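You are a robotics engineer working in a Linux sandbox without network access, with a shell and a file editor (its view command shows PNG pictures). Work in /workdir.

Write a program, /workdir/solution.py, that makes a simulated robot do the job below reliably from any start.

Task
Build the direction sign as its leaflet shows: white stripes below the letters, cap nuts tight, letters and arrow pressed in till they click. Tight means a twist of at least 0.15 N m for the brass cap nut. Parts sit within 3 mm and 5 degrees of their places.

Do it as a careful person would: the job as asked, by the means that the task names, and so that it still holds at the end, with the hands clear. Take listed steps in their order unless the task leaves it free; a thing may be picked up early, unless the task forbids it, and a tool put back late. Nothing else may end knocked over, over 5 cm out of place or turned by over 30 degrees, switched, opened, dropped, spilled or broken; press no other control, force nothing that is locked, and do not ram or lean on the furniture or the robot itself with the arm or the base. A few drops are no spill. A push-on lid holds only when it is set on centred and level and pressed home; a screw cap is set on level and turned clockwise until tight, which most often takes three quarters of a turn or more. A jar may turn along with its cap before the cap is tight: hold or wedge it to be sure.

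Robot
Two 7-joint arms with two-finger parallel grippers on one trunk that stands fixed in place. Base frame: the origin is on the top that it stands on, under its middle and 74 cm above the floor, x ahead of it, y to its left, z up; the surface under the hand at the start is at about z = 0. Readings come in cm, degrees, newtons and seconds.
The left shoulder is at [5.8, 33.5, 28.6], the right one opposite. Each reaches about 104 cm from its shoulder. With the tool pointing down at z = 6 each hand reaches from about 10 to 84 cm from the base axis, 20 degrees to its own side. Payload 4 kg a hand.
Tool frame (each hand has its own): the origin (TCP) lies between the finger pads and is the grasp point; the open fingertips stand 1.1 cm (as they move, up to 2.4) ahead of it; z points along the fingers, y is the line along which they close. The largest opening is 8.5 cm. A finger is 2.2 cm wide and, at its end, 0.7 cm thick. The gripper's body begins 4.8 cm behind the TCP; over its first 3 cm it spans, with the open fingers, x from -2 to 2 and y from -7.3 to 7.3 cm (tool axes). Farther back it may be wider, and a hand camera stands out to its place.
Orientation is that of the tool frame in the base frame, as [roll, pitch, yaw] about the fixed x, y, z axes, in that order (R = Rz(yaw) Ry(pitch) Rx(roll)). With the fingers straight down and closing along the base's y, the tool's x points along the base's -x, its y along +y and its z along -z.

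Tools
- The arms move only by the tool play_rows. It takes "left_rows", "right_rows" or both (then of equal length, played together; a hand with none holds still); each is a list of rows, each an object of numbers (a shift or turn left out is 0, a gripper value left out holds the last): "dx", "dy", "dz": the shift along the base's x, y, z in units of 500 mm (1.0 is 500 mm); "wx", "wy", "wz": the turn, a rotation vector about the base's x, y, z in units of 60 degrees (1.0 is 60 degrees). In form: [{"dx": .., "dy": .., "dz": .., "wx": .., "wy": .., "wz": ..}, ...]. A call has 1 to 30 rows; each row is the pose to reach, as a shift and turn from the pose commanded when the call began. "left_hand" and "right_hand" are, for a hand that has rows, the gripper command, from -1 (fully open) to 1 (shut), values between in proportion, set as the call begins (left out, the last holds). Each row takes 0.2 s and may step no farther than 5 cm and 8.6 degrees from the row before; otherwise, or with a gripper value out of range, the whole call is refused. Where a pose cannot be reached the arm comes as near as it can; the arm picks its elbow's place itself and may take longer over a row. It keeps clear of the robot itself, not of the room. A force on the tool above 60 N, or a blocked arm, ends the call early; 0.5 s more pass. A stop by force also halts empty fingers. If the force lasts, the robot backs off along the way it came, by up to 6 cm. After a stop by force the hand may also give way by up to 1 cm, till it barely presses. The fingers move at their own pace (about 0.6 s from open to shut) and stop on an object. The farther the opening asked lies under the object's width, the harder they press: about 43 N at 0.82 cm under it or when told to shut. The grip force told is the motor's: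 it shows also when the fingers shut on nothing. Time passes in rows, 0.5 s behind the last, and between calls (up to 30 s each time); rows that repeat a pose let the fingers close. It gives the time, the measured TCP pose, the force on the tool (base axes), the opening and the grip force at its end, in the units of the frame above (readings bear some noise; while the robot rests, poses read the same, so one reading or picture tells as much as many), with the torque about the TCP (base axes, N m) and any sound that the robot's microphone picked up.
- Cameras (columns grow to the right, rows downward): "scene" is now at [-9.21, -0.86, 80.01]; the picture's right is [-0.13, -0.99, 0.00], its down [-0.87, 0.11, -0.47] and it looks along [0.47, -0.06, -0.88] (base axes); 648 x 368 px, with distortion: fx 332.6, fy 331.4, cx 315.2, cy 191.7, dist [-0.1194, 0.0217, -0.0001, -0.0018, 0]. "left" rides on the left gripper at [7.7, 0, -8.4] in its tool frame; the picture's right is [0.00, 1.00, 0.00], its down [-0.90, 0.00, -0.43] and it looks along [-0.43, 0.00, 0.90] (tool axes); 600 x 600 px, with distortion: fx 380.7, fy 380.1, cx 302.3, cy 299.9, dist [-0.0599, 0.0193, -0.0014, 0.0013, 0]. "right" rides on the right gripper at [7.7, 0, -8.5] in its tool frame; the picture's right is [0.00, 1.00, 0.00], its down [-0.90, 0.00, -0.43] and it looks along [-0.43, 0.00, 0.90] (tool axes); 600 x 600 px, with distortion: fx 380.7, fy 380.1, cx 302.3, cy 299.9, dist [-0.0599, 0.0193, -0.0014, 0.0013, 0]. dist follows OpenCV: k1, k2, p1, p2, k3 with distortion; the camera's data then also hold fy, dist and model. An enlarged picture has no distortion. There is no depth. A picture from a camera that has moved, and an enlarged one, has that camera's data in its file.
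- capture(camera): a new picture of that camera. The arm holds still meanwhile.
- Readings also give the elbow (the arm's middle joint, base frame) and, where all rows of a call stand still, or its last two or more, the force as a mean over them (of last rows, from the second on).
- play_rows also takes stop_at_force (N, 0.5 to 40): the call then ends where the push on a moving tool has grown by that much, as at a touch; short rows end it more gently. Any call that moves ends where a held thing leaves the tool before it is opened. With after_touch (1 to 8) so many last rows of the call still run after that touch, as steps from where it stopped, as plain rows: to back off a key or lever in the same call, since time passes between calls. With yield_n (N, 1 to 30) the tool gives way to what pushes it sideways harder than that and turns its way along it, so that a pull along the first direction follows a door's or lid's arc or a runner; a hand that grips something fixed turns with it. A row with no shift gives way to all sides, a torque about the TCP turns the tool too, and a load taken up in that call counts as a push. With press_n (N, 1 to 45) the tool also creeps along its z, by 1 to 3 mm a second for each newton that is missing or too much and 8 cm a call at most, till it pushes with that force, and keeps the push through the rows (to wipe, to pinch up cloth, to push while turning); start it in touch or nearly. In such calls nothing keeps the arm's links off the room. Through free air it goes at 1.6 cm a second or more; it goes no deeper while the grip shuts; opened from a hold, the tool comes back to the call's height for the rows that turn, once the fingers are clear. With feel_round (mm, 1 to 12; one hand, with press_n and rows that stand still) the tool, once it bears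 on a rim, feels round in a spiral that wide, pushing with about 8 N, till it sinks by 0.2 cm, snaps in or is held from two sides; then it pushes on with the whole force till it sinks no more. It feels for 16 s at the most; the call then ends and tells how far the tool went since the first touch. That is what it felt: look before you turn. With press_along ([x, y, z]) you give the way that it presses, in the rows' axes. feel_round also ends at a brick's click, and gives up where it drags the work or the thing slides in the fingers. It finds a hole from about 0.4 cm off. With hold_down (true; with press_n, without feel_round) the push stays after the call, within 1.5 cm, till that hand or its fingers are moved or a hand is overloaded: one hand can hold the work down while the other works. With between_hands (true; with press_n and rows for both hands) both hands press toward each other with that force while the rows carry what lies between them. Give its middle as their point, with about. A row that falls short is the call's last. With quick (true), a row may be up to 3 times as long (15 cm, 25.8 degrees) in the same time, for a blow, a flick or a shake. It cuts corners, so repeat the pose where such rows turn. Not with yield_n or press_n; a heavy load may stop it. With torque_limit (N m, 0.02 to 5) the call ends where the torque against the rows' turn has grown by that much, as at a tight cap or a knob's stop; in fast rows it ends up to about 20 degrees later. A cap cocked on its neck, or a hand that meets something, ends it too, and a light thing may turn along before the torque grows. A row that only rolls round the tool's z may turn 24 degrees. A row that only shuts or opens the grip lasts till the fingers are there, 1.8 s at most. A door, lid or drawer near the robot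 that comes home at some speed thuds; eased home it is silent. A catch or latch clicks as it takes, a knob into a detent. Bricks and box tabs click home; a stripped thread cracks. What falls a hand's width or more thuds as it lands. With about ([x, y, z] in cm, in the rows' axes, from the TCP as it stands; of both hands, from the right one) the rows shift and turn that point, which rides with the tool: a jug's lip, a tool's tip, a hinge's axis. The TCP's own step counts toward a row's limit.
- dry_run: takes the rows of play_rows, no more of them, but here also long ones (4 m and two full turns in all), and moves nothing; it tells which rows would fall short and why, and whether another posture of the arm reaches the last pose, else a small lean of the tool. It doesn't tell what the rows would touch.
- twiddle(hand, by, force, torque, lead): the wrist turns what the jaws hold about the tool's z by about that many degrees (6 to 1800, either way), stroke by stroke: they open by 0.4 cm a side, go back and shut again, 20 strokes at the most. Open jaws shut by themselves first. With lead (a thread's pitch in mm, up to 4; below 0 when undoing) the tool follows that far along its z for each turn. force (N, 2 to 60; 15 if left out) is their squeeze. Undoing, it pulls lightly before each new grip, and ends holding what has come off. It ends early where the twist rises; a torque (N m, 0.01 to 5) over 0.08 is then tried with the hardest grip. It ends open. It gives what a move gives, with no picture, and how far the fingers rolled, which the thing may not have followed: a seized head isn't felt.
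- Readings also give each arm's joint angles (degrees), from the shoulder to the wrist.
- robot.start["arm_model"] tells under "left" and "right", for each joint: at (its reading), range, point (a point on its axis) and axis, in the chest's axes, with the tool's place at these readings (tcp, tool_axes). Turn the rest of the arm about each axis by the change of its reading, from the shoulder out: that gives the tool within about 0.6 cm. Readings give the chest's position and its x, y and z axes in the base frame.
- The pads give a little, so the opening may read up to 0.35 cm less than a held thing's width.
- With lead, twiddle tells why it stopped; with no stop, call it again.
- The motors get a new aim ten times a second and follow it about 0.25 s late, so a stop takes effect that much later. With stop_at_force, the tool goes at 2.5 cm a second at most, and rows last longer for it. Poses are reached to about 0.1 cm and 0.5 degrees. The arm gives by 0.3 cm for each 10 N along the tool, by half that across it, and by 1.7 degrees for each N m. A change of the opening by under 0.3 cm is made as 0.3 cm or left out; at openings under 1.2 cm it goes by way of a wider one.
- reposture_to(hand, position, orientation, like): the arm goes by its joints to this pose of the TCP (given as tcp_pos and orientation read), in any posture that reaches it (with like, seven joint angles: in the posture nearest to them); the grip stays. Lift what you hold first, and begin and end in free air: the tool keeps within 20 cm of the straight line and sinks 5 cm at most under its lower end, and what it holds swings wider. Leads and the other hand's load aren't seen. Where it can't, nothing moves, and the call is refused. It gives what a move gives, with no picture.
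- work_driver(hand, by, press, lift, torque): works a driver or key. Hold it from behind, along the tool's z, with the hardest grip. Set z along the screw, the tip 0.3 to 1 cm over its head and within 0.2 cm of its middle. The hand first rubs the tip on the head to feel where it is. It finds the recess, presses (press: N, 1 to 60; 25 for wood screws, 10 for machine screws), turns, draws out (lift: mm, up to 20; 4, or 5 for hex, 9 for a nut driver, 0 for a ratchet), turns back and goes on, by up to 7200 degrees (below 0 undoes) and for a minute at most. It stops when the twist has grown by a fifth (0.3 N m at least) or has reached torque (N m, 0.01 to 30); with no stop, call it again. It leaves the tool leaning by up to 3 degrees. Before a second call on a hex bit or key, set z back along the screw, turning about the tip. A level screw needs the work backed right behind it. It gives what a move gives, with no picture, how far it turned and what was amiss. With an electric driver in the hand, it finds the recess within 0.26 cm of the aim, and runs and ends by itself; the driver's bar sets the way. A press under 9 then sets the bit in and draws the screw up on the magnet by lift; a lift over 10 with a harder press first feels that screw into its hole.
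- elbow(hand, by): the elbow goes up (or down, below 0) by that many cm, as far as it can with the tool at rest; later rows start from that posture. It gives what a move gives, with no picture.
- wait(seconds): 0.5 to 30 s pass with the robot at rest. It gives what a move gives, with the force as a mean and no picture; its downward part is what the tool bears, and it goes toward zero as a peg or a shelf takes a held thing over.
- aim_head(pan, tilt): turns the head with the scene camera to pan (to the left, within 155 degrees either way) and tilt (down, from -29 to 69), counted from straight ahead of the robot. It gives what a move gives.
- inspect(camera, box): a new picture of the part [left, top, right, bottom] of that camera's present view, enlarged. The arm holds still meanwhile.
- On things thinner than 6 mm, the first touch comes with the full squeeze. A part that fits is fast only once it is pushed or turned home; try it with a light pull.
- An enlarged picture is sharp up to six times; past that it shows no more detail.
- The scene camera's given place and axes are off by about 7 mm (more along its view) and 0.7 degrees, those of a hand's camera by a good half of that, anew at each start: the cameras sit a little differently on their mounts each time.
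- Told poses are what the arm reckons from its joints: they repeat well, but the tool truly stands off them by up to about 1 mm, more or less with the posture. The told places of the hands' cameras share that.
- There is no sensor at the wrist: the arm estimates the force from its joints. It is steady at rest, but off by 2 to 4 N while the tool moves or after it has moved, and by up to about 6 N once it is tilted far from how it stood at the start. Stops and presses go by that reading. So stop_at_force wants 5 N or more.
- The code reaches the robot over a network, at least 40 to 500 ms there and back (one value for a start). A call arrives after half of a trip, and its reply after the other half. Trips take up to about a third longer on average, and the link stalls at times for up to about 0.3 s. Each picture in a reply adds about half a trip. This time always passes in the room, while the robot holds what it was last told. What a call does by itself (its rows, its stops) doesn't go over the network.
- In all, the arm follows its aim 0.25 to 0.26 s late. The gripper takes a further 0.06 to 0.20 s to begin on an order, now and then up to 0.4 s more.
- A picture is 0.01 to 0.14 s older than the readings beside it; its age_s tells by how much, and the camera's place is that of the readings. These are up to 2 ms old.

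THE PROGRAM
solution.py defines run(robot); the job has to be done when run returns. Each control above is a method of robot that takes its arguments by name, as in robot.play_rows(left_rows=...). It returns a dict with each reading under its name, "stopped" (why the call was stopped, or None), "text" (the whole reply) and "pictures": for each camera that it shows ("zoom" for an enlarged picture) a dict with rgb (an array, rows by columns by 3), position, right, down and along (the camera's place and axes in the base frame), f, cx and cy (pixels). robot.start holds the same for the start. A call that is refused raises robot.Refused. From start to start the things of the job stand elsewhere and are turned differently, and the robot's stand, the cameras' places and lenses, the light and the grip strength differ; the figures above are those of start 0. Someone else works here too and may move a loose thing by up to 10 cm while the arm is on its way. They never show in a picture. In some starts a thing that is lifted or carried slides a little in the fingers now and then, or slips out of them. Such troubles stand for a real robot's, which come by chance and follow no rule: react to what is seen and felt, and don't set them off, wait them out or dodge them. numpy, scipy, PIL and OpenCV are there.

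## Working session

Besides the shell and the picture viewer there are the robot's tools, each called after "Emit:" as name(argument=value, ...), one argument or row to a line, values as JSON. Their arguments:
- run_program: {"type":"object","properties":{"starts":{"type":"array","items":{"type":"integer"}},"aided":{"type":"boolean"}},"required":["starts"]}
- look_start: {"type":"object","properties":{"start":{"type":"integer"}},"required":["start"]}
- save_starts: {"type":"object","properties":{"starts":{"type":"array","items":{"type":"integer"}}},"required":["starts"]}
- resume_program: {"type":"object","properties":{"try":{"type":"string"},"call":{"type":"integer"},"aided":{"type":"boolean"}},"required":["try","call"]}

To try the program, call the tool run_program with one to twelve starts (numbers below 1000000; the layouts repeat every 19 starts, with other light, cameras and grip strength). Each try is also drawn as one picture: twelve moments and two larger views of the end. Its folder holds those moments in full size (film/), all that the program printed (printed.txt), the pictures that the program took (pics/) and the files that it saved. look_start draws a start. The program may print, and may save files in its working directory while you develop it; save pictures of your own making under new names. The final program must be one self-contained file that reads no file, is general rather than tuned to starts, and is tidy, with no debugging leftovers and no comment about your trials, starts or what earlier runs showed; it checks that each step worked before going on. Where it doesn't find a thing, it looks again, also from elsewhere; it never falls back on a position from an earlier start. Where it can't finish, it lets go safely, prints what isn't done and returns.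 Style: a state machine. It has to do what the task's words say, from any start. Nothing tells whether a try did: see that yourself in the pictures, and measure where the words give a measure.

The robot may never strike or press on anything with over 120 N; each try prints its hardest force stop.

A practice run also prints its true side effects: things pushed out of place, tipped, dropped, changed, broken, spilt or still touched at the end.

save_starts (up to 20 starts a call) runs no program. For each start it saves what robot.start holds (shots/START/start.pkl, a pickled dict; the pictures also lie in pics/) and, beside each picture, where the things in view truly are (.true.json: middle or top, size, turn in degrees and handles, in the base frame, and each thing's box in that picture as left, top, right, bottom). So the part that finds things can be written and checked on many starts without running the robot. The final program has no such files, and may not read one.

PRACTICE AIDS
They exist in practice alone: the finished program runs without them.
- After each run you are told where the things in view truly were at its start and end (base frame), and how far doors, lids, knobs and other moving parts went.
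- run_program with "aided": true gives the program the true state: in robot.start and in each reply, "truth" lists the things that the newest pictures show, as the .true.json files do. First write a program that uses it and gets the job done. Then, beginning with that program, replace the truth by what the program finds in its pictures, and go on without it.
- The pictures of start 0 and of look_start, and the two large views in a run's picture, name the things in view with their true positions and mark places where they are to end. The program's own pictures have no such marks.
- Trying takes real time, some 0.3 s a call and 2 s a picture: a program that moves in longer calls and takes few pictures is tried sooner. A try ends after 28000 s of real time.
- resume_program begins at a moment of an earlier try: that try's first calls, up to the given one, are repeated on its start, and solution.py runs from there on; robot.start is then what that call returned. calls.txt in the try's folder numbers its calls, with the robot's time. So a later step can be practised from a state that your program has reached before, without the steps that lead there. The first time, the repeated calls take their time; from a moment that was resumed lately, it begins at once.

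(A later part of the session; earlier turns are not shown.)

```bash
cd /workdir && cat src/00_debug.py src/10_geometry.py src/20_arm.py src/25_pictures.py
```

```text
import pickle, time, os
np.set_printoptions(precision=3, suppress=True, linewidth=200, legacy="1.25")
DEBUG_LEVEL = 1
DEBUG_STATE = {"calls": 0, "clock": 0.0, "file": None, "t0": time.time(), "truth": None}
def DEBUG(*a, level=1):
    f = DEBUG_STATE["file"]
    if f is None:
        if level <= DEBUG_LEVEL: print(*a)
    else:
        print(f"{'  ' * (level - 1)}[{DEBUG_STATE['calls']} {DEBUG_STATE['clock']:.0f}s]", *a, file=f, flush=True)
def DEBUG_PIC(name, picture, items=(), cover=()):
    if DEBUG_STATE["file"] is None: return
    im = picture.rgb.copy()
    for sh, T in items:
        e = Edges(picture, sh, T, 0.03, cover); s = e.match(T)[2]
        for (u, v), w in zip(e.pixels, s): cv2.circle(im, (int(u * 16), int(v * 16)), 20, (0, 200, 0) if w > .5 else (255, 0, 0), -1, cv2.LINE_AA, 4)
    cv2.imwrite(f"d{DEBUG_STATE['calls']:04d}_{name}.jpg", im[:, :, ::-1])
class DebugRobot:
    def __init__(self, robot):
        self.real, self.start, self.Refused = robot, robot.start, robot.Refused
        DEBUG_STATE["file"] = open("log.txt", "w"); DEBUG_STATE["truth"] = robot.start.get("truth")
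    def __getattr__(self, name):
        f = getattr(self.real, name)
        def g(**k):
            DEBUG_STATE["calls"] += 1
            r = f(**k)
            with open("replies.pkl", "ab") as out:
                pickle.dump((DEBUG_STATE["calls"], name, k, {a: ({n: {x: y for x, y in p.items() if x != "rgb"} for n, p in b.items()} if a == "pictures" else b) for a, b in r.items()}), out)
            DEBUG_STATE["clock"] = r.get("clock", DEBUG_STATE["clock"]); DEBUG_STATE["truth"] = r.get("truth", DEBUG_STATE["truth"])
            if name not in ("capture", "inspect") and any(not l.startswith(("left_", "right_", "chest", "head", "clock", "truth", "left joints", "right joints")) for l in r["text"].split("\n") if l): DEBUG("   >", name, [l.replace("the force on the tool changed by as much as was asked; the commanded pose now lies on the row's line, as far along as the tool got", "touch") for l in r["text"].split("\n") if not l.startswith(("left_", "right_", "chest", "head", "clock", "truth", "left joints", "right joints"))])
            return r
        return g
DEBUG_RESUME = None      # (run folder, call)
DEBUG_STOP = None        # function(job, state) -> True to end the run
class DebugEnd(BaseException): pass
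def debug_ids():
    ids = {("shape", k): v for k, v in SHAPES.items()}
    ids.update({("pinch", k, i): p for k, ps in PINCHES.items() for i, p in enumerate(ps)})
    return ids
def debug_dump(obj, path):
    back = {id(v): k for k, v in debug_ids().items()}
    class P(pickle.Pickler):
        def persistent_id(self, o): return ("robot",) if isinstance(o, DebugRobot) else back.get(id(o))
        def reducer_override(self, o):
            if isinstance(o, Picture): o.smoothed = {}
            return NotImplemented
    import gzip
    with gzip.open(path, "wb", 1) as f: P(f).dump(obj)
def debug_load(path, robot=None):
    ids = debug_ids(); ids[("robot",)] = robot
    class U(pickle.Unpickler):
        def persistent_load(self, k): return ids[tuple(k)]
        def find_class(self, m, n): return globals()[n] if n in globals() and not m.startswith(("numpy", "builtins", "copy", "scipy")) else super().find_class(m, n)
    import gzip
    with gzip.open(path, "rb") as f: return U(f).load()
def DEBUG_STEP(job, state):
    DEBUG("==", state.__name__, job.part.kind if job.part else "", job.hand, f"cpu {time.process_time():.0f}")
    if DEBUG_STATE["file"] is not None:
        import sys
        sys.modules.setdefault(Job.__module__, type(sys)(Job.__module__)).__dict__.update({k: v for k, v in globals().items() if isinstance(v, type)})
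        debug_dump((job, state.__name__, DEBUG_STATE["calls"]), f"s{DEBUG_STATE['calls']:04d}.pkz")
    if DEBUG_STOP and DEBUG_STOP(job, state): raise DebugEnd()
def DEBUG_RUN(robot, job):
    import traceback
    try:
        if DEBUG_RESUME:
            job, name, DEBUG_STATE["calls"] = debug_load(f"/workdir/runs/{DEBUG_RESUME[0]}/s{DEBUG_RESUME[1]:04d}.pkz", robot)
            job.body.tools = {h: tool_pose(job.body.reading, h) for h in HANDS}
            if not hasattr(job.body, "aims"): job.body.aims = dict(job.body.tools)
            job.run(getattr(job, DEBUG_RESUME[2] if len(DEBUG_RESUME) > 2 else name))
        else:
            job.run(job.set_up)
    except DebugEnd: pass
    except Exception:
        DEBUG(traceback.format_exc()); print("CRASH", traceback.format_exc()[-300:])
    print("end at call", DEBUG_STATE["calls"], "clock", DEBUG_STATE["clock"], "cpu", round(time.process_time()))
import contextlib
import copy
import functools
import itertools
import math

import cv2
import numpy as np
from scipy.spatial import ConvexHull
from scipy.spatial.transform import Rotation

# Lengths are in cm, angles in degrees, poses are 4 x 4 matrices in the robot's base frame.

HANDS = ("left", "right")
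UP = np.array([0, 0, 1.0])


# ---------------------------------------------------------------- geometry

def turn(vector):
    """Rotation matrix of a rotation vector."""
    return cv2.Rodrigues(np.radians(np.asarray(vector, float)))[0]


def turn_vector(matrix):
    return Rotation.from_matrix(matrix[..., :3, :3]).as_rotvec(degrees=True)


def pose(position=(0, 0, 0), rotation=None):
    result = np.eye(4)
    result[:3, 3] = position
    if rotation is not None:
        result[:3, :3] = rotation
    return result


def spin(x=0.0, y=0.0, z=0.0):
    return pose(rotation=turn((x, y, z)))


def shift(x=0.0, y=0.0, z=0.0):
    return pose((x, y, z))


def inverse(frame):
    return pose(-frame[:3, :3].T @ frame[:3, 3], frame[:3, :3].T)


def apply(frame, points):
    return np.asarray(points, float) @ frame[:3, :3].T + frame[:3, 3]


def unit(vectors):
    vectors = np.asarray(vectors, float)
    return vectors / np.maximum(np.linalg.norm(vectors, axis=-1, keepdims=True), 1e-9)


def heading(frame):
    return math.degrees(math.atan2(frame[1, 0], frame[0, 0]))


def angle_between(a, b):
    return math.degrees(math.acos(np.clip(unit(a) @ unit(b), -1, 1)))


def distance(a, b):
    return float(np.linalg.norm(a[:3, 3] - b[:3, 3]))


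def ramp(values, zero, one):
    return np.clip((values - zero) / (one - zero), 0, 1)


def box_gap(points, low, high):
    """Signed distance of points from an axis-parallel box."""
    outside = np.maximum(np.asarray(low) - points, points - np.asarray(high))
    return np.linalg.norm(np.maximum(outside, 0), axis=-1) + np.minimum(outside.max(axis=-1), 0)


def pointing_down(position, yaw=0.0, tilt=0.0):
    """Tool pose with the fingers down. At yaw 0 the hand camera is on the robot's side and
    looks ahead; a positive tilt raises the camera's side of the hand."""
    return pose(position) @ spin(z=yaw) @ spin(y=180) @ spin(y=tilt)


def yaw_of(tool):
    return math.degrees(math.atan2(-tool[0, 1], tool[1, 1]))


def apply_each(frames, point):
    return frames[:, :3, :3] @ np.asarray(point, float) + frames[:, :3, 3]


def tool_pose(reading, hand):
    rotation = Rotation.from_euler("xyz", reading[hand + "_orientation"], degrees=True).as_matrix()
    return pose(reading[hand + "_tcp_pos"], rotation)

# ---------------------------------------------------------------- the arms

# Spheres (x, y, z, radius) round the hand in the tool frame; the finger pads are treated apart.
HAND_SPHERES = np.array([
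    (0, 0, -24, 4.5), (0, 0, -19, 4.5), (0, 0, -15, 4.3), (0, 0, -11, 4.0), (0, 0, -7, 2.8),
    (5.6, 2.5, -15, 2.3), (5.6, -2.5, -15, 2.3), (8.2, 0, -10.5, 2.2), (-4.4, 0, -9.6, 1.7), (-4.4, 0, -11.5, 1.7),
    (0, 5.0, -6.5, 2.4), (0, -5.0, -6.5, 2.4), (0, 4.6, -3, 2.1), (0, -4.6, -3, 2.1)], float)
# Spheres along the links: (joint from, joint to, fraction, radius).
LINK_SPHERES = np.array([
    (1, 3, 0.0, 6.5), (1, 3, 0.2, 5.0), (1, 3, 0.4, 4.8), (1, 3, 0.6, 4.8), (1, 3, 0.8, 5.0),
    (3, 5, 0.0, 6.5), (3, 5, 0.25, 4.8), (3, 5, 0.5, 4.2), (3, 5, 0.75, 4.2), (3, 5, 1.0, 5.2)])
MAST_SPHERES = np.array(
    [(0, 0, 0, 5.2), (0, 0, 4, 5.0), (4, 1.2, 9, 2.4), (4, -1.2, 9, 2.4), (-5, 0, 9, 4.0), (-10, 0, 82, 8.0)]
    + [(2.3 - 0.265 * z, 0, z, 2.5) for z in range(9, 76, 3)], float)
FINGER_WIDTH, FINGER_THICKNESS, FULL_OPENING = 2.2, 0.7, 8.52


def finger_reach(opening):
    """How far the fingertips stand ahead of the TCP."""
    return math.sqrt(5.715 ** 2 - (opening / 2 - 0.55) ** 2) - 3.28


class Arm:
    """Kinematics of one arm; the methods take many postures at once."""

    def __init__(self, name, start):
        model = start["arm_model"][name]
        chest = pose(start["chest position"], np.array(start["chest axes"]).T)
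        self.name = name
        self.at = np.array(model["at"])
        self.limits = np.array(model["range"])
        self.points = apply(chest, model["point"])
        self.axes = unit(np.array(model["axis"]) @ chest[:3, :3].T)
        self.tool = chest @ pose(model["tcp"], Rotation.from_matrix(np.array(model["tool_axes"]).T).as_matrix())
        points, axes, tool = (value[0] for value in self.chain(np.zeros(7)))
        self.signs = np.sign(axes[:, 1] + axes[:, 2])
        self.shoulder = np.array([points[0, 0], points[0, 1], points[1, 2]])
        self.upper, self.fore = points[3, 2] - points[1, 2], points[5, 2] - points[3, 2]
        self.hand_length = tool[2, 3] - points[5, 2]
        self.foot_spheres = np.array([(*self.shoulder[:2], z, 4.8) for z in range(0, 25, 4)])
        self.load = np.zeros((0, 4))

    def chain(self, postures):
        """Joint points, joint axes and tool poses."""
        postures = np.atleast_2d(postures)
        count = len(postures)
        turns = Rotation.from_rotvec(((postures - self.at)[..., None] * self.axes).reshape(-1, 3), degrees=True)
        turns = turns.as_matrix().reshape(count, 7, 3, 3)
        frame = np.tile(np.eye(4), (count, 1, 1))
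        step = frame.copy()
        points, axes = np.empty((count, 7, 3)), np.empty((count, 7, 3))
        for j in range(7):
            points[:, j] = frame[:, :3, :3] @ self.points[j] + frame[:, :3, 3]
            axes[:, j] = frame[:, :3, :3] @ self.axes[j]
            step[:, :3, :3] = turns[:, j]
            step[:, :3, 3] = self.points[j] - turns[:, j] @ self.points[j]
            frame = frame @ step
        return points, axes, frame @ self.tool

    def spheres(self, postures):
        """Centres (postures x spheres x 3) and radii of the spheres round the links, hand and load."""
        points, _, tools = self.chain(postures)
        first, second = points[:, LINK_SPHERES[:, 0].astype(int)], points[:, LINK_SPHERES[:, 1].astype(int)]
        links = first + (second - first) * LINK_SPHERES[:, 2, None]
        carried = np.concatenate([HAND_SPHERES, self.load])
        hand = carried[:, :3] @ tools[:, :3, :3].transpose(0, 2, 1) + tools[:, None, :3, 3]
        return np.concatenate([links, hand], axis=1), np.r_[LINK_SPHERES[:, 3], carried[:, 3]]

    def outline_spheres(self, posture, with_hand):
        """Spheres close enough together to tell what the arm hides."""
        centres, radii = self.spheres(posture)
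        spheres, links = np.c_[centres[0], radii], len(LINK_SPHERES)
        halfway = (spheres[:links - 1] + spheres[1:links]) / 2
        return np.concatenate([spheres[:None if with_hand else links], halfway])

    def settle(self, postures, target):
        """Newton steps from the postures to the tool pose; also tells which of them got there."""
        postures = np.array(np.atleast_2d(postures), float)
        for step in range(7):
            points, axes, tools = self.chain(postures)
            twist = np.radians(turn_vector(target[:3, :3] @ tools[:, :3, :3].transpose(0, 2, 1)))
            error = np.c_[target[:3, 3] - tools[:, :3, 3], 30 * twist]
            reached = np.abs(error).max(axis=1) < 0.03
            if reached.all() or step == 6:
                break
            jacobian = np.concatenate([np.cross(axes, tools[:, None, :3, 3] - points), 30 * axes], axis=2)
            normal = jacobian.transpose(0, 2, 1) @ jacobian + 0.05 * np.eye(6)
            postures += np.clip(np.degrees((jacobian @ np.linalg.solve(normal, error[..., None]))[..., 0]), -20, 20)
        return postures, reached

    def follow(self, posture, poses):
        """The postures that the arm will take along a row of tool poses, or None where it cannot."""
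        postures = []
        for target in poses:
            (posture,), (reached,) = self.settle(posture, target)
            if not reached or self.limit_room(posture) < 1.5:
                return None
            postures.append(posture)
        return np.array(postures)

    def limit_room(self, postures):
        return np.minimum(postures - self.limits[:, 0], self.limits[:, 1] - postures).min(axis=-1)

    def span(self, target):
        """The line from the shoulder to the wrist at a tool pose, if the arm can span it."""
        line = target[:3, 3] - self.hand_length * target[:3, 2] - self.shoulder
        return line if 23.5 < np.linalg.norm(line) < self.upper + self.fore - 0.25 else None

    def postures_for(self, target):
        """Postures that reach a tool pose, with the elbow's swivel from its highest place."""
        line = self.span(target)
        if line is None:
            return np.zeros((0, 7)), np.zeros(0)
        line, span = unit(line), np.linalg.norm(line)
        swivels = np.array([0, 12, -12, 25, -25, 40, -40, 55, -55, 70, -70], float)
        up = unit(np.array([0, 0, 1.0]) - line[2] * line)
        out = np.cos(np.radians(swivels))[:, None] * up + np.sin(np.radians(swivels))[:, None] * np.cross(line, up)
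        rise = math.acos((self.upper ** 2 + span ** 2 - self.fore ** 2) / (2 * self.upper * span))
        bend = 180 - math.degrees(math.acos((self.upper ** 2 + self.fore ** 2 - span ** 2) / (2 * self.upper * self.fore)))
        upper, hinge = math.cos(rise) * line + math.sin(rise) * out, np.cross(out, line)
        elbow = np.stack([np.cross(hinge, upper), hinge, upper], axis=2)
        wrist = (elbow @ turn((0, bend, 0))).transpose(0, 2, 1) @ target[:3, :3] @ turn((0, 0, 180))
        guesses = np.c_[self.euler(elbow), np.full(len(swivels), bend), self.euler(wrist)]
        behind = np.abs(guesses[:, 2]) > 95
        guesses[behind, :3] = guesses[behind, :3] * (1, -1, 1) + (180, 0, 180)
        postures, reached = self.settle((guesses * self.signs + 180) % 360 - 180, target)
        keep = reached & (self.limit_room(postures) > 2)
        return postures[keep], swivels[keep]

    @staticmethod
    def euler(matrices):
        """Angles about z, y, z."""
        return np.degrees(np.c_[np.arctan2(matrices[:, 1, 2], matrices[:, 0, 2]),
                                np.arccos(np.clip(matrices[:, 2, 2], -1, 1)),
                                np.arctan2(matrices[:, 2, 1], -matrices[:, 2, 0])])


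# ---------------------------------------------------------------- pictures

class Camera:
    """A camera, with the correction of its told place that the program finds."""

    def __init__(self, name, start):
        self.name = name
        self.correction = np.eye(4)
        self.first = Picture(self, start["pictures"][name])
        self.mount = inverse(tool_pose(start, name)) @ self.first.told if name in HANDS else None

    def on(self, tool):
        """The frame of a hand camera at a tool pose."""
        return tool @ self.mount @ self.correction

    def box_round(self, tool, point, radius):
        local = apply(inverse(self.on(tool)), point)
        centre = self.first.pixels(local[None])[0]
        size = np.array(self.first.rgb.shape[1::-1])
        half = np.clip(radius * self.first.focal[0] / max(local[2], 1) * np.linalg.norm(local) / max(local[2], 1), 50, size.min() / 2)
        centre = np.clip(centre, half, size - half)
        return (*(centre - half), *(centre + half))


class Picture:
    def __init__(self, camera, data):
        self.camera = camera
        self.rgb = np.ascontiguousarray(data["rgb"])
        axes = np.array([data["right"], data["down"], data["along"]], float).T
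        self.told = pose(data["position"], Rotation.from_matrix(axes).as_matrix())
        self.focal = np.array([data["f"], data.get("fy", data["f"])])
        self.centre = np.array([data["cx"], data["cy"]]) - 0.5       # counted from the first pixel's middle
        self.distortion = np.array(data.get("dist", np.zeros(5)), float)
        self.smoothed = {}
        self.cover = []                     # shapes and poses of what stands in the view
        self.spheres = np.zeros((0, 4))     # and the robot's arms and mast

    @property
    def frame(self):
        return self.told @ self.camera.correction

    @property
    def eye(self):
        return self.frame[:3, 3]

    def pixels(self, local):
        """Pixels of points in the camera's frame; those behind it or far aside land off the picture."""
        depth = np.maximum(local[..., 2], 1e-3)
        x, y = np.clip(local[..., 0] / depth, -1.5, 1.5), np.clip(local[..., 1] / depth, -1.5, 1.5)
        if self.distortion.any():
            k1, k2, p1, p2, k3 = self.distortion
            r2 = x * x + y * y
            gain = 1 + r2 * (k1 + r2 * (k2 + r2 * k3))
            x, y = x * gain + 2 * p1 * x * y + p2 * (r2 + 2 * x * x), y * gain + p1 * (r2 + 2 * y * y) + 2 * p2 * x * y
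        return np.stack([x, y], axis=-1) * self.focal + self.centre

    def project(self, points):
        return self.pixels(apply(inverse(self.frame), points))

    def inside(self, pixels, margin=2):
        return ((pixels > margin) & (pixels < np.array(self.rgb.shape[1::-1]) - 1 - margin)).all(axis=-1)

    def shows(self, points, cover=(), grow=0.08):
        """Which of the points lie in the picture with nothing in front of them."""
        eye = self.eye
        shown = self.inside(self.project(points), 4)
        centres = self.spheres[:, :3] - eye
        rays = points[shown] - eye
        along = np.clip(unit(rays) @ centres.T, 0, np.linalg.norm(rays, axis=1)[:, None])
        aside = np.sum(centres ** 2, axis=1) - 2 * along * (unit(rays) @ centres.T) + along ** 2
        shown[shown] = (aside > (self.spheres[:, 3] + grow) ** 2).all(axis=1)
        for shape, frame in (*cover, *self.cover):
            back = inverse(frame)
            shown[shown] = ~shape.hides(apply(back, points[shown]), apply(back, eye), grow)
        return shown

    def scale(self, point):
        """Pixels to the centimetre at a point."""
        return self.focal[0] / max(apply(inverse(self.frame), point)[2], 1.0)

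    def sample(self, pixels, blur=0.0):
        """Colours at a two-dimensional array of pixels."""
        blur = round(blur * 2) / 2
        if blur not in self.smoothed:
            image = self.rgb.astype(np.float32)
            self.smoothed[blur] = cv2.GaussianBlur(image, (0, 0), blur) if blur else image
        pixels = pixels.astype(np.float32)
        return cv2.remap(self.smoothed[blur], pixels[..., 0], pixels[..., 1], cv2.INTER_LINEAR,
                         borderMode=cv2.BORDER_REPLICATE)


class Plan:
    """A part of a picture redrawn as seen from straight above, on a level plane."""

    def __init__(self, picture, low, high, height, scale):
        self.picture, self.low, self.scale, self.height = picture, np.array(low, float), scale, height
        self.columns, self.rows = np.ceil((np.array(high) - self.low) * scale).astype(int)
        self.coarse = self.places(np.stack(np.meshgrid(np.arange(-3, self.columns + 6, 3), np.arange(-3, self.rows + 6, 3)), axis=-1))
        self.cells = self.places(np.moveaxis(np.indices((self.rows, self.columns))[::-1], 0, -1))
        self.visible = self.clear_of((), 0.4)
        blur = 0.4 * picture.scale(self.coarse.mean(axis=(0, 1))) / scale
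        logs = np.log(picture.sample(self.refined(picture.project(self.coarse)), np.clip(blur, 1, 4)) + 8)
        self.colours = np.stack([logs[..., 2] - logs[..., 0], logs[..., 1] - logs[..., 0], logs.mean(axis=-1)])

    def refined(self, coarse):
        rows, columns = (np.indices((self.rows, self.columns), np.float32) + 3) / 3
        return cv2.remap(coarse.astype(np.float32), columns, rows, cv2.INTER_LINEAR)

    def clear_of(self, cover, grow):
        return self.refined(self.picture.shows(self.coarse.reshape(-1, 3), cover, grow).reshape(self.coarse.shape[:2])) > 0.6

    def places(self, pixels):
        xy = np.asarray(pixels) / self.scale + self.low
        return np.concatenate([xy, np.full((*xy.shape[:-1], 1), self.height)], axis=-1)

    def pixels(self, points):
        """Where points of any height show on the plan."""
        eye = self.picture.eye
        rays = points - eye
        return (eye[:2] + rays[..., :2] * ((self.height - eye[2]) / rays[..., 2:]) - self.low) * self.scale

    def unlike(self, table):
        """How much bluer, greener and brighter than the cells that show the table each cell is."""
        return self.colours - np.median(self.colours[:, table], axis=1)[:, None, None]
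```

```bash
cd /workdir && cat src/30_body.py src/40_shapes.py
```

```text
# ---------------------------------------------------------------- the room

LEAFLET_WIDTH, LEAFLET_TOP = 42.0, (13.9, 26.2)        # its top edge is so far behind and above its foot
TRAVEL_FLOOR = 5.4          # fingertips and loads travel above this height, clear of studs and nuts
ARM_GIVE = 0.037            # cm for each newton along the tool


class Trouble(Exception):
    """A step did not work."""


class Room:
    """What the arms have to keep away from, as far as it has been seen."""

    def __init__(self):
        self.table = None       # lowest and highest x and y; walls stand at the far and the right edge
        self.leaflet = None     # frame in the middle of its foot, x pointing away from the reader

    def on_table(self, points, margin=0.0):
        low, high = self.table
        return ((points[..., :2] > low + margin) & (points[..., :2] < high - margin)).all(axis=-1)

    def gap(self, points):
        """Distance of points from the walls and the leaflet, less a margin."""
        gaps = np.full(points.shape[:-1], 100.0)
        if self.table is not None:
            low, high = self.table
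            gaps = np.minimum(high[0] - points[..., 0], points[..., 1] - low[1]) - 2.0
        if self.leaflet is not None:
            x, y, z = np.moveaxis(apply(inverse(self.leaflet), points), -1, 0)
            sine, cosine = unit(LEAFLET_TOP)
            front = np.maximum(z * sine - x * cosine, z - LEAFLET_TOP[1] - 1)
            beside = np.abs(y) - LEAFLET_WIDTH / 2
            outside = np.hypot(np.maximum(front, 0), np.maximum(beside, 0))
            gaps = np.minimum(gaps, outside + np.minimum(np.maximum(front, beside), 0) - 0.8)
        return gaps


# ---------------------------------------------------------------- moving

def sphere_gaps(centres, radii, others):
    spans = np.linalg.norm(centres[:, :, None] - others[..., None, :, :3], axis=-1)
    return (spans - radii[:, None] - others[..., None, :, 3]).min(axis=(1, 2))


def subdivide(start, poses, step=4.8):
    """Poses from start through the given ones, no farther apart than a row may be."""
    rows = []
    for target in poses:
        offset, twist = target[:3, 3] - start[:3, 3], turn_vector(target[:3, :3] @ start[:3, :3].T)
        count = max(1, math.ceil(max(np.linalg.norm(offset) / step, np.linalg.norm(twist) / 8.3)))
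        rows += [pose(start[:3, 3] + offset * k / count, turn(twist * k / count) @ start[:3, :3])
                 for k in range(1, count + 1)]
        start = target
    return rows


class Body:
    """The robot: its readings, safe movements and pictures. One arm works while the other is parked."""

    def __init__(self, robot):
        self.robot = robot
        self.reading = robot.start
        self.tools = {hand: tool_pose(robot.start, hand) for hand in HANDS}
        self.aims = dict(self.tools)        # the commanded poses, which rows refer to
        self.arms = {hand: Arm(hand, robot.start) for hand in HANDS}
        self.room = Room()
        self.parked = set()
        self.clicks = 0
        self.random = np.random.default_rng(0)
        self.cameras = {name: Camera(name, robot.start) for name in ("scene",) + HANDS}

    def tool(self, hand):
        return self.tools[hand]

    def posture(self, hand):
        return np.array(self.reading[hand + "_joint angles"])

    def opening(self, hand):
        return self.reading[hand + "_gripper_width"]

    def force(self, hand):
        return np.array(self.reading[hand + "_force"])

    def call(self, control, **arguments):
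        try:
            self.reading = getattr(self.robot, control)(**arguments)
        except self.robot.Refused as refusal:
            raise Trouble(f"{control} was refused: {refusal}")
        self.tools = {hand: tool_pose(self.reading, hand) for hand in HANDS}
        self.clicks += any(sound in str(self.reading.get("heard")) for sound in ("snap", "click"))
        if "hand" in arguments:
            self.aims[arguments["hand"]] = self.tools[arguments["hand"]]
        return self.reading

    def aim_head(self, pan, tilt):
        if np.abs(np.subtract(self.reading["head pan, tilt"], (pan, tilt))).max() > 0.5:
            self.call("aim_head", pan=pan, tilt=tilt)

    def parking(self, hand):
        return np.array([0, -25, 0, 75, 0, 108, np.clip(self.posture(hand)[6], -130, 130)], float)

    def clearance(self, hand, postures, floor=None, other_parked=True):
        """For each posture, the room left to the table, the furniture and the robot itself."""
        arm = self.arms[hand]
        other = HANDS[hand == "left"]
        centres, radii = arm.spheres(postures)
        others, other_radii = self.arms[other].spheres(
            self.parking(other) if other_parked and other not in self.parked else self.posture(other))
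        robot = np.concatenate([MAST_SPHERES, self.arms[other].foot_spheres, np.c_[others[0], other_radii]])
        upper_arm = np.concatenate([centres[:, :4], np.broadcast_to(radii[:4, None], (len(centres), 4, 1))], axis=2)
        links, hand_end = len(LINK_SPHERES), len(LINK_SPHERES) + len(HAND_SPHERES)
        gaps = [(self.room.gap(centres) - radii)[:, 1:].min(axis=1),
                (centres[:, :hand_end, 2] - radii[:hand_end]).min(axis=1),
                (centres[:, 1:links, 2] - radii[1:links]).min(axis=1) - TRAVEL_FLOOR,
                sphere_gaps(centres[:, 1:], radii[1:], robot) - 1.0,
                sphere_gaps(centres[:, links - 2:], radii[links - 2:], arm.foot_spheres) - 1.0,
                sphere_gaps(centres[:, links - 1:], radii[links - 1:], upper_arm) - 1.0]
        if floor is not None:
            tips = apply_each(arm.chain(postures)[2], (0, 0, 2.5))[:, 2]
            gaps += [tips - floor, (centres[:, links:, 2] - np.minimum(radii[links:], 1.5)).min(axis=1) - floor]
        return np.min(gaps, axis=0)

    def reach(self, hand, poses, floor=None):
        """The best posture at the first pose from which the hand gets to all of them, and its cost."""
        arm = self.arms[hand]
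        postures, swivels = arm.postures_for(poses[0])
        if not len(postures):
            return None, math.inf
        costs, reached = np.abs(swivels) / 25, np.ones(len(postures), bool)
        later = postures
        for target in poses:
            later, there = arm.settle(later, target)
            clearance, room = self.clearance(hand, later, floor), arm.limit_room(later)
            floor = None
            reached &= there & (clearance > 0) & (room > 2)
            costs += (np.maximum(12 - room, 0) / 4 + np.maximum(1.5 - clearance, 0) / 2) / len(poses)
            if not reached.any():
                return None, math.inf
        best = np.argmin(np.where(reached, costs, math.inf))
        return postures[best], costs[best]

    def play(self, hand, poses, opening=None, **options):
        """Plays tool poses as rows; returns why it stopped early, if it did."""
        for first in range(0, len(poses), 30):
            start, rows = self.aims[hand], []
            for target in poses[first:first + 30]:
                offset = (target[:3, 3] - start[:3, 3]) / 50
                twist = turn_vector(target[:3, :3] @ start[:3, :3].T) / 60
                rows.append(dict(zip(("dx", "dy", "dz", "wx", "wy", "wz"), map(float, (*offset, *twist)))))
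            if opening is not None:
                options[hand + "_hand"] = float(np.clip(1 - 2 * opening / FULL_OPENING, -1, 1))
            stopped = self.call("play_rows", **{hand + "_rows": rows}, **options)["stopped"]
            lag = twist_between(target, self.tool(hand))
            if "press_n" in options:
                self.aims[hand] = pose(-ARM_GIVE * self.force(hand)[2] * UP) @ self.tool(hand)
            elif stopped or np.linalg.norm(lag[:3]) > 2.5:
                self.aims[hand] = self.tool(hand)
            else:
                self.aims[hand] = twisted(target, 0.3 * lag)
            if stopped:
                return stopped
        return None

    def grip(self, hand, opening, rows=3):
        self.play(hand, [self.aims[hand]] * rows, opening)
        return self.opening(hand)

    def rest(self, hand):
        self.play(hand, [self.aims[hand]] * 2)

    def line(self, hand, *poses, step=4.0, opening=None, **options):
        """Moves straight through the poses; returns why it stopped early, if it did."""
        return self.play(hand, subdivide(self.aims[hand], poses, step), opening, **options)

    def move(self, hand, *poses, step=4.0, opening=None):
        """Moves straight through the poses, which have to be reached."""
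        stopped = self.line(hand, *poses, step=step, opening=opening)
        if not stopped and distance(self.tool(hand), poses[-1]) > 0.4:
            self.aims[hand] = self.tool(hand)
            stopped = self.line(hand, poses[-1], step=step)
        if stopped or distance(self.tool(hand), poses[-1]) > 0.6:
            raise Trouble(f"the {hand} hand fell short of its pose: {stopped or 'out of reach'}")

    def trim(self, hand, target, within=0.04):
        """Takes out what is left sideways between the tool and a pose that it has nearly reached."""
        for _ in range(4):
            left = (target - self.tool(hand))[:2, 3]
            DEBUG("trim", left.round(3), level=2)
            if np.linalg.norm(left) < within:
                break
            self.play(hand, [shift(*0.6 * left) @ self.aims[hand]] * 2)
            self.aims[hand] = target

    def can_follow(self, hand, poses, floor=None, margin=0.0):
        postures = self.arms[hand].follow(self.posture(hand), subdivide(self.tool(hand), poses))
        return postures is not None and self.clearance(hand, postures, floor, False).min() > margin

    def reposture(self, hand, posture):
        target = self.arms[hand].chain(posture)[2][0]
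        angles = Rotation.from_matrix(target[:3, :3]).as_euler("xyz", degrees=True)
        reply = self.call("reposture_to", hand=hand, position=target[:3, 3].tolist(),
                          orientation=angles.tolist(), like=posture.tolist())
        if reply["stopped"]:
            raise Trouble(f"the {hand} arm was stopped: {reply['stopped']}")

    @staticmethod
    def between(first, second, step=3.0):
        return np.linspace(first, second, 2 + int(np.abs(second - first).max() / step))

    def joint_path(self, hand, goal):
        """Postures to pass on a clear way to the goal posture."""
        start = self.posture(hand)
        least = min(0.0, *(self.clearance(hand, np.array([start, goal]), TRAVEL_FLOOR, False) - 0.1))

        def clear(first, second):
            return self.clearance(hand, self.between(first, second), TRAVEL_FLOOR, False).min() > least

        if clear(start, goal):
            return [goal]
        raised = np.array([0, -8, 0, -4, 0, 12, 0.0])
        drawn_in = np.array([0, 8, 0, 118, 0, 54, 0.0])
        own = np.array([1, 0, 0, 0, 0, 0, 1])
        vias = [(start + goal) / 2 + k * raised for k in (0.5, 1, 2)]
        for end in (start, goal, (start + goal) / 2):
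            vias += [end + k * raised for k in (0.5, 1.5)] + [own * end + drawn_in + k * raised for k in (0, 1.5)]
        for _ in range(60):
            middle = start + (goal - start) * self.random.uniform(size=7)
            vias.append(middle + self.random.uniform(0, 2.5) * raised + self.random.normal(size=7) * (20, 6, 15, 8, 10, 6, 25))
        vias = np.array(vias)
        vias = vias[(self.arms[hand].limit_room(vias) > 3) & (self.clearance(hand, vias, TRAVEL_FLOOR, False) > 0.5)]
        lengths = np.linalg.norm(vias - start, axis=1) + np.linalg.norm(vias - goal, axis=1)
        leaving, arriving = [], []
        for via in vias[np.argsort(lengths)]:
            leaves, arrives = clear(start, via), clear(via, goal)
            if leaves and arrives:
                return [via, goal]
            leaving += [via] * bool(leaves)
            arriving += [via] * bool(arrives)
        for first in leaving[:8]:
            for second in arriving[:8]:
                if clear(first, second):
                    return [first, second, goal]
        raise Trouble(f"no clear way for the {hand} arm")

    def go_to_posture(self, hand, goal, opening=None):
        """Follows a clear joint path: by rows where the arm keeps to it by itself, else by its joints."""
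        arm = self.arms[hand]
        for via in self.joint_path(hand, goal):
            tools = arm.chain(self.between(self.posture(hand), via, 0.5))[2]
            poses = [self.tool(hand)]
            for tool, ahead in zip(tools, tools[1:]):
                if distance(poses[-1], ahead) > 4.7 or np.linalg.norm(turn_vector(inverse(poses[-1]) @ ahead)) > 8.2:
                    poses.append(tool)
            poses = poses[1:] + [tools[-1]]
            planned = self.clearance(hand, self.between(self.posture(hand), via), None, False).min()
            postures = arm.follow(self.posture(hand), poses)
            if (postures is not None and arm.limit_room(postures).min() > min(8, arm.limit_room(self.posture(hand)))
                    and np.abs(postures[-1] - via).max() < 60
                    and self.clearance(hand, postures, None, False).min() > min(planned - 0.2, 3.0)):
                stopped = self.line(hand, *poses, step=4.8, opening=opening)
                DEBUG("rows", hand, len(poses), "want", via.round(), "pred", postures[-1].round(), "got", self.posture(hand).round(), level=2)
                if stopped:
                    raise Trouble(f"the {hand} arm was stopped: {stopped}")
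                if distance(self.tool(hand), poses[-1]) < 0.5:
                    continue
            DEBUG("reposture", hand, self.posture(hand).round(), via.round())
            self.reposture(hand, via)

    def raised(self, hand, tool):
        """The lowest pose straight above this one at which the hand and its load may travel."""
        spheres = np.concatenate([HAND_SPHERES, self.arms[hand].load, [(0, 0, 2.5, 0)]])
        lowest = (apply(tool, spheres[:, :3])[:, 2] - np.minimum(spheres[:, 3], 1.5)).min()
        return tool if lowest > TRAVEL_FLOOR else shift(z=TRAVEL_FLOOR + 0.5 - lowest) @ tool

    def rise(self, hand):
        above = self.raised(hand, self.tool(hand))
        if distance(above, self.tool(hand)) > 0.1:
            self.move(hand, above, step=2.5)

    def park(self, hand):
        if hand not in self.parked:
            self.rise(hand)
            self.go_to_posture(hand, self.parking(hand))
            self.parked.add(hand)

    def travel(self, hand, target, then=(), opening=None):
        """Goes to a pose in free air, in a posture from which the poses in `then` can be reached."""
        self.park(HANDS[hand == "left"])
        self.parked.discard(hand)
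        self.rise(hand)
        above = self.raised(hand, target)
        poses = [above, target, *then]
        near = distance(self.tool(hand), above) < 15
        if not (near and self.can_follow(hand, poses) and self.can_follow(hand, [above], TRAVEL_FLOOR - 0.5)):
            posture, _ = self.reach(hand, poses)
            if posture is None:
                raise Trouble(f"the {hand} hand cannot reach its pose")
            self.go_to_posture(hand, posture, opening)
            if not self.can_follow(hand, poses):
                self.reposture(hand, posture)
        self.move(hand, above, target, opening=opening)

    def picture(self, name, box=None):
        """A picture, or an enlarged part of it, with what the robot and the leaflet cover in it."""
        if box is None:
            data = self.robot.capture(camera=name)["pictures"][name]
        else:
            data = self.robot.inspect(camera=name, box=[int(v) for v in box])["pictures"]["zoom"]
        picture = Picture(self.cameras[name], data)
        if name in HANDS:
            self.tools[name] = picture.told @ inverse(picture.camera.mount)
        return self.covered(picture)

    def foreseen(self, hand, tool, posture):
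        """A stand-in for the picture that a hand camera would take with the other arm parked."""
        picture = copy.copy(self.cameras[hand].first)
        picture.told = tool @ self.cameras[hand].mount
        other = HANDS[hand == "left"]
        return self.covered(picture, {hand: posture, other: self.parking(other)}, tool)

    def covered(self, picture, postures=None, tool=None):
        picture.cover, spheres = [], [MAST_SPHERES[MAST_SPHERES[:, 2] < 70]]
        for hand, arm in self.arms.items():
            posture = postures[hand] if postures else self.posture(hand)
            spheres += [arm.foot_spheres, arm.outline_spheres(posture, hand != picture.camera.name)]
        picture.spheres = np.concatenate(spheres)
        if self.room.leaflet is not None:
            picture.cover.append((SHAPES["leaflet"], self.room.leaflet @ spin(x=90)))
        if picture.camera.name in HANDS:
            tool = self.tool(picture.camera.name) if tool is None else tool
            opening = self.opening(picture.camera.name)
            picture.cover += [(SHAPES["finger"], tool @ spin(z=side) @ shift(0, opening / 2, finger_reach(opening)))
                              for side in (0, 180)] + [(SHAPES["palm"], tool)]
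        return picture

    def view_of(self, hand, point, radius):
        """An enlarged picture of the ball round a point, from where the hand camera is."""
        return self.picture(hand, self.cameras[hand].box_round(self.tool(hand), point, radius))

    def viewpoint(self, hand, point, away, yaw, tilt=0.0):
        """The tool pose from which the hand camera has a point clear of the fingers, so far away."""
        tool = pointing_down((0, 0, 0), yaw, tilt)
        return pose(point - apply(self.cameras[hand].on(tool), away * unit((0, -0.2, 1)))) @ tool

# ---------------------------------------------------------------- the shapes of the parts

def circle(radius, centre=(0, 0), corners=32):
    angles = np.arange(corners) * 2 * math.pi / corners
    return np.c_[np.cos(angles), np.sin(angles)] * radius + centre


def rectangle(length, width, centre=(0, 0)):
    return np.array([(-1, -1), (1, -1), (1, 1), (-1, 1)]) * (length / 2, width / 2) + centre


def mirrored(half, axis):
    """The outline made of a half and its mirror image."""
    half = np.array(half, float)
    other = half[::-1] * ((-1, 1) if axis == "y" else (1, -1))
    return np.array([*half, *(point for point in other if not np.isclose(half, point).all(axis=1).any())])


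def along_outline(outline, spacing):
    """Evenly spread points on an outline, with the outline's direction at each."""
    points, directions = [], []
    for start, end in zip(outline, np.roll(outline, -1, axis=0)):
        count = max(1, round(np.linalg.norm(end - start) / spacing))
        points.append(start + (end - start) * (np.arange(count)[:, None] + 0.5) / count)
        directions.append(np.tile(unit(end - start), (count, 1)))
    return np.concatenate(points), np.concatenate(directions)


class Prism:
    """An anticlockwise outline drawn up from bottom to top, with outlines marked on its top."""

    def __init__(self, outline, bottom, top, spacing=0.15, marks=(), ends=(True, True)):
        self.outline, self.bottom, self.top = np.array(outline, float), bottom, top
        self.low, self.high = self.outline.min(axis=0), self.outline.max(axis=0)
        self.cell = (self.high - self.low + 2).max() / 300
        columns, rows = np.ceil((self.high - self.low + 2) / self.cell).astype(int)
        inside = np.zeros((rows, columns), np.uint8)
        cv2.fillPoly(inside, [np.round((self.outline - self.low + 1) / self.cell * 16).astype(np.int32)], 1, shift=4)
        self.field = self.cell * (cv2.distanceTransform(1 - inside, cv2.DIST_L2, 5)
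                                  - np.maximum(cv2.distanceTransform(inside, cv2.DIST_L2, 5) - 1, 0))
        rows = []

        def add(points, directions, one_face, other_face, sharp):
            rows.append(np.column_stack([np.broadcast_to(value, (len(points), 3)) for value in
                                         (points, directions, one_face, other_face)] + [np.full(len(points), sharp)]))

        points, directions = (np.pad(value, ((0, 0), (0, 1))) for value in along_outline(self.outline, spacing))
        for height, face, shown in zip((bottom, top), (-UP, UP), ends):
            if shown:
                add(points + height * UP, directions, np.cross(directions, UP), face, True)
        normals = np.cross(np.pad(unit(np.roll(self.outline, -1, axis=0) - self.outline), ((0, 0), (0, 1))), UP)
        count = max(1, round((top - bottom) / min(spacing, 0.25)))
        heights = bottom + (top - bottom) * (np.arange(count) + 0.5) / count
        for corner, before, after in zip(self.outline, np.roll(normals, 1, axis=0), normals):
            add(np.c_[np.tile(corner, (count, 1)), heights], UP, before, after, before @ after < 0.9)
        for mark in marks:
            points, directions = (np.pad(value, ((0, 0), (0, 1))) for value in along_outline(np.array(mark), spacing))
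            add(points + top * UP, directions, UP, UP, True)
        self.edges = np.concatenate(rows)

    def moved(self, offset):
        prism = copy.copy(self)
        prism.outline, prism.low, prism.high = (value + offset[:2] for value in (self.outline, self.low, self.high))
        prism.bottom, prism.top = self.bottom + offset[2], self.top + offset[2]
        prism.edges = self.edges + np.pad(offset, (0, 10))
        return prism

    def across(self, points):
        """Signed distance from the outline."""
        index = np.round((points[..., :2] - self.low + 1) / self.cell)
        within = np.clip(index, 0, np.array(self.field.shape[::-1]) - 1).astype(int)
        return self.field[within[..., 1], within[..., 0]] + np.linalg.norm(index - within, axis=-1) * self.cell

    def gap(self, points):
        across, beyond = self.across(points), np.maximum(self.bottom - points[..., 2], points[..., 2] - self.top)
        return np.hypot(np.maximum(across, 0), np.maximum(beyond, 0)) + np.minimum(np.maximum(across, beyond), 0)

    def hides(self, points, eye, grow=0.0):
        """Which points the prism, grown by so much, hides from the eye."""
        rays = eye - points
        rays[np.abs(rays) < 1e-6] = 1e-6
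        low, high = np.r_[self.low, self.bottom + 0.01] - grow, np.r_[self.high, self.top - 0.01] + grow
        first, second = (low - points) / rays, (high - points) / rays
        enter, leave = np.maximum(np.minimum(first, second).max(axis=1), 0), np.maximum(first, second).min(axis=1)
        hidden = leave > enter
        steps = enter[hidden, None] + (leave - enter)[hidden, None] * np.linspace(0.03, 0.97, 9)
        passed = points[hidden, None] + steps[..., None] * rays[hidden, None]
        hidden[hidden] = self.across(passed).min(axis=1) < grow - 0.02 - self.cell / 2
        return hidden


class Shape:
    """A rigid thing made of prisms. Its origin is on its underside."""

    def __init__(self, *prisms):
        self.prisms = prisms
        self.edges = np.concatenate([prism.edges for prism in prisms])
        self.corners = np.concatenate([np.c_[prism.outline, np.full(len(prism.outline), height)]
                                       for prism in prisms for height in (prism.bottom, prism.top)])
        self.outline, self.top = prisms[0].outline, prisms[0].top
        self.low, self.high = self.corners.min(axis=0), self.corners.max(axis=0)
        self.middle = np.array([0, 0, (prisms[0].bottom + self.top) / 2])
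        self.radius = np.linalg.norm(self.corners - self.middle, axis=1).max()

    def filling(self):
        """Points evenly spread through the shape."""
        axes = [np.arange(low + 0.03, high, 0.11) for low, high in zip(self.low, self.high)]
        points = np.stack(np.meshgrid(*axes), axis=-1).reshape(-1, 3)
        return points[self.gap(points) < 0.01]

    def skin(self):
        return self.filling[self.gap(self.filling) > -0.13]

    def gap(self, points):
        return np.min([prism.gap(points) for prism in self.prisms], axis=0)

    def hides(self, points, eye, grow=0.0):
        return np.any([prism.hides(points, eye, grow) for prism in self.prisms], axis=0)

    def edges_seen_from(self, eye):
        """Points on the edges that show from a place, and the edges' directions."""
        rays = unit(eye - self.edges[:, :3])
        one, other = (np.sum(rays * self.edges[:, k:k + 3], axis=1) for k in (6, 9))
        edges = self.edges[np.where(self.edges[:, 12] > 0, np.maximum(one, other) > 0.1, one * other < 0)]
        edges = edges[~self.hides(edges[:, :3], eye)]
        return edges[:, :3], edges[:, 3:6]


PLATE_TOP, STUD_TOP, BARREL_HEIGHT, SLAT_THICKNESS = 1.2, 4.3, 1.8, 0.6
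LETTER_THICKNESS, PIN_LENGTH, BOARD_TOP, REST_TOP, PLATE_ROUNDING = 1.2, 0.8, 1.4, 1.6, 0.12
NUT_WIDTH, NUT_TURNS, NUT_PITCH = 2.19, 6, 0.1
STUD_ALONG, ROW_ACROSS = 12.2, {"green": 4.5, "blue": -4.5}
STUDS = [(along, across) for across in ROW_ACROSS.values() for along in (-STUD_ALONG, STUD_ALONG)]

# For each letter: its slat, its place along the slat, its two pins and its outline.
LETTERS = {
    "E": ("green", -5.55, [(-1.05, 1.5), (0.8, -1.65)],
          mirrored([(-1.5, -2.1), (1.5, -2.1), (1.5, -1.2), (-0.6, -1.2), (-0.6, -0.45), (1.2, -0.45)], "x")),
    "X": ("green", -1.25, [(-0.82, -1.5), (0.82, 1.5)],
          mirrored([(0, -1.0), (0.6, -2.1), (1.7, -2.1), (0.55, 0), (1.7, 2.1), (0.6, 2.1), (0, 1.0)], "y")),
    "I": ("green", 2.15, [(0, -1.4), (0, 1.4)], rectangle(1.2, 4.2)),
    "T": ("green", 5.45, [(-1.0, 1.65), (0, -1.5)],
          mirrored([(0.45, -2.1), (0.45, 1.2), (1.6, 1.2), (1.6, 2.1)], "y")),
    "W": ("blue", -5.3, [(-1.8, 1.5), (1.2, -1.4)],
          mirrored([(0, 0.4), (0.6, -2.1), (1.6, -2.1), (2.6, 2.1), (1.6, 2.1), (1.1, -0.1), (0.5, 2.1)], "y")),
    "C": ("blue", 0.0, [(-1.05, -0.6), (1.0, 1.65)],
          mirrored([(-1.6, -1.3), (-0.8, -2.1), (1.6, -2.1), (1.6, -1.2), (-0.4, -1.2), (-0.7, -0.9)], "x")),
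    "arrow": ("blue", 5.3, [(-1.4, 0), (1.7, 0)],
              mirrored([(-2.6, -0.6), (0.2, -0.6), (0.2, -1.9), (2.6, 0)], "x")),
}
STRIPE = rectangle(21, 0.35, (0, -2.55))
BOARD_HOLES = [(-10.8, 4.02), (-9.83, -2.87), (-7.62, -4.87), (-2.73, -5.18), (2.12, -4.78), (5.26, -2.94), (-7.65, 4.98),
               (-4.26, 4.88), (-2.73, -2.08), (-1.24, 3.18), (2.36, 2.9), (8.88, 4.0), (11.7, 4.0), (5.22, 5.93)]


def slat_shape(colour):
    marks = [circle(0.35, (along, 0), 16) for along in (-STUD_ALONG, STUD_ALONG)] + [STRIPE]
    marks += [circle(0.235, (place + x, y), 12) for slat, place, pins, _ in LETTERS.values() if slat == colour for x, y in pins]
    return Shape(Prism(rectangle(28, 5.8), 0, SLAT_THICKNESS, 0.4, marks))


def pin_prisms(centre):
    return (Prism(circle(0.2, centre, 20), -0.56, 0, 0.08, ends=(False, False)),
            Prism(circle(0.15, centre, 20), -0.7, -0.64, 0.03, ends=(False, False)),
            Prism(circle(0.09, centre, 14), -PIN_LENGTH, -0.77, ends=(True, False)))


def letter_shape(pins, outline):
    return Shape(Prism(outline, 0, LETTER_THICKNESS), *(prism for pin in pins for prism in pin_prisms(pin)))


def stud_prisms(centre):
    return (Prism(circle(0.3, centre, 20), PLATE_TOP, STUD_TOP - 0.15, 0.1),
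            Prism(circle(0.2, centre, 12), STUD_TOP - 0.05, STUD_TOP, ends=(False, True)))


SHAPES = {name: letter_shape(pins, outline) for name, (_, _, pins, outline) in LETTERS.items()}
SHAPES.update(
    green=slat_shape("green"), blue=slat_shape("blue"),
    barrel=Shape(Prism(circle(0.94), 0, BARREL_HEIGHT, marks=[circle(0.34, corners=20)])),
    nut=Shape(Prism(circle(NUT_WIDTH / 2, corners=40), 0, 1.17)),
    stripe=Shape(Prism(STRIPE, SLAT_THICKNESS - 0.1, SLAT_THICKNESS, 1.0)),
    rest=Shape(Prism(rectangle(2.4, 5.8), 0, REST_TOP, 1.0)),
    finger=Shape(Prism(rectangle(FINGER_WIDTH, 0.85, (0, 0.425)), -4.0, 0, 1.0),
                 Prism(rectangle(1.8, 0.8, (0, 1.2)), -4.0, -0.6, 1.0),
                 Prism(rectangle(3.0, 3.0, (0, 1.9)), -8.0, -3.3, 1.0),
                 Prism(rectangle(3.0, 3.2, (0, 5.0)), -8.0, -4.3, 1.0)),
    palm=Shape(Prism(rectangle(4.6, 12), -9.0, -4.6, 1.0)),
    leaflet=Shape(Prism([(0, 0), (16, 0), LEAFLET_TOP], -LEAFLET_WIDTH / 2, LEAFLET_WIDTH / 2, 1.0)),
    stud=Shape(*stud_prisms((0, 0))),
    board=Shape(Prism(rectangle(28, 16), 0, BOARD_TOP, 0.6, [circle(0.34, hole, 12) for hole in BOARD_HOLES])),
    plate=Shape(Prism(rectangle(31, 18), 0, PLATE_TOP - PLATE_ROUNDING, 0.6), *(prism for stud in STUDS for prism in stud_prisms(stud))))
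```

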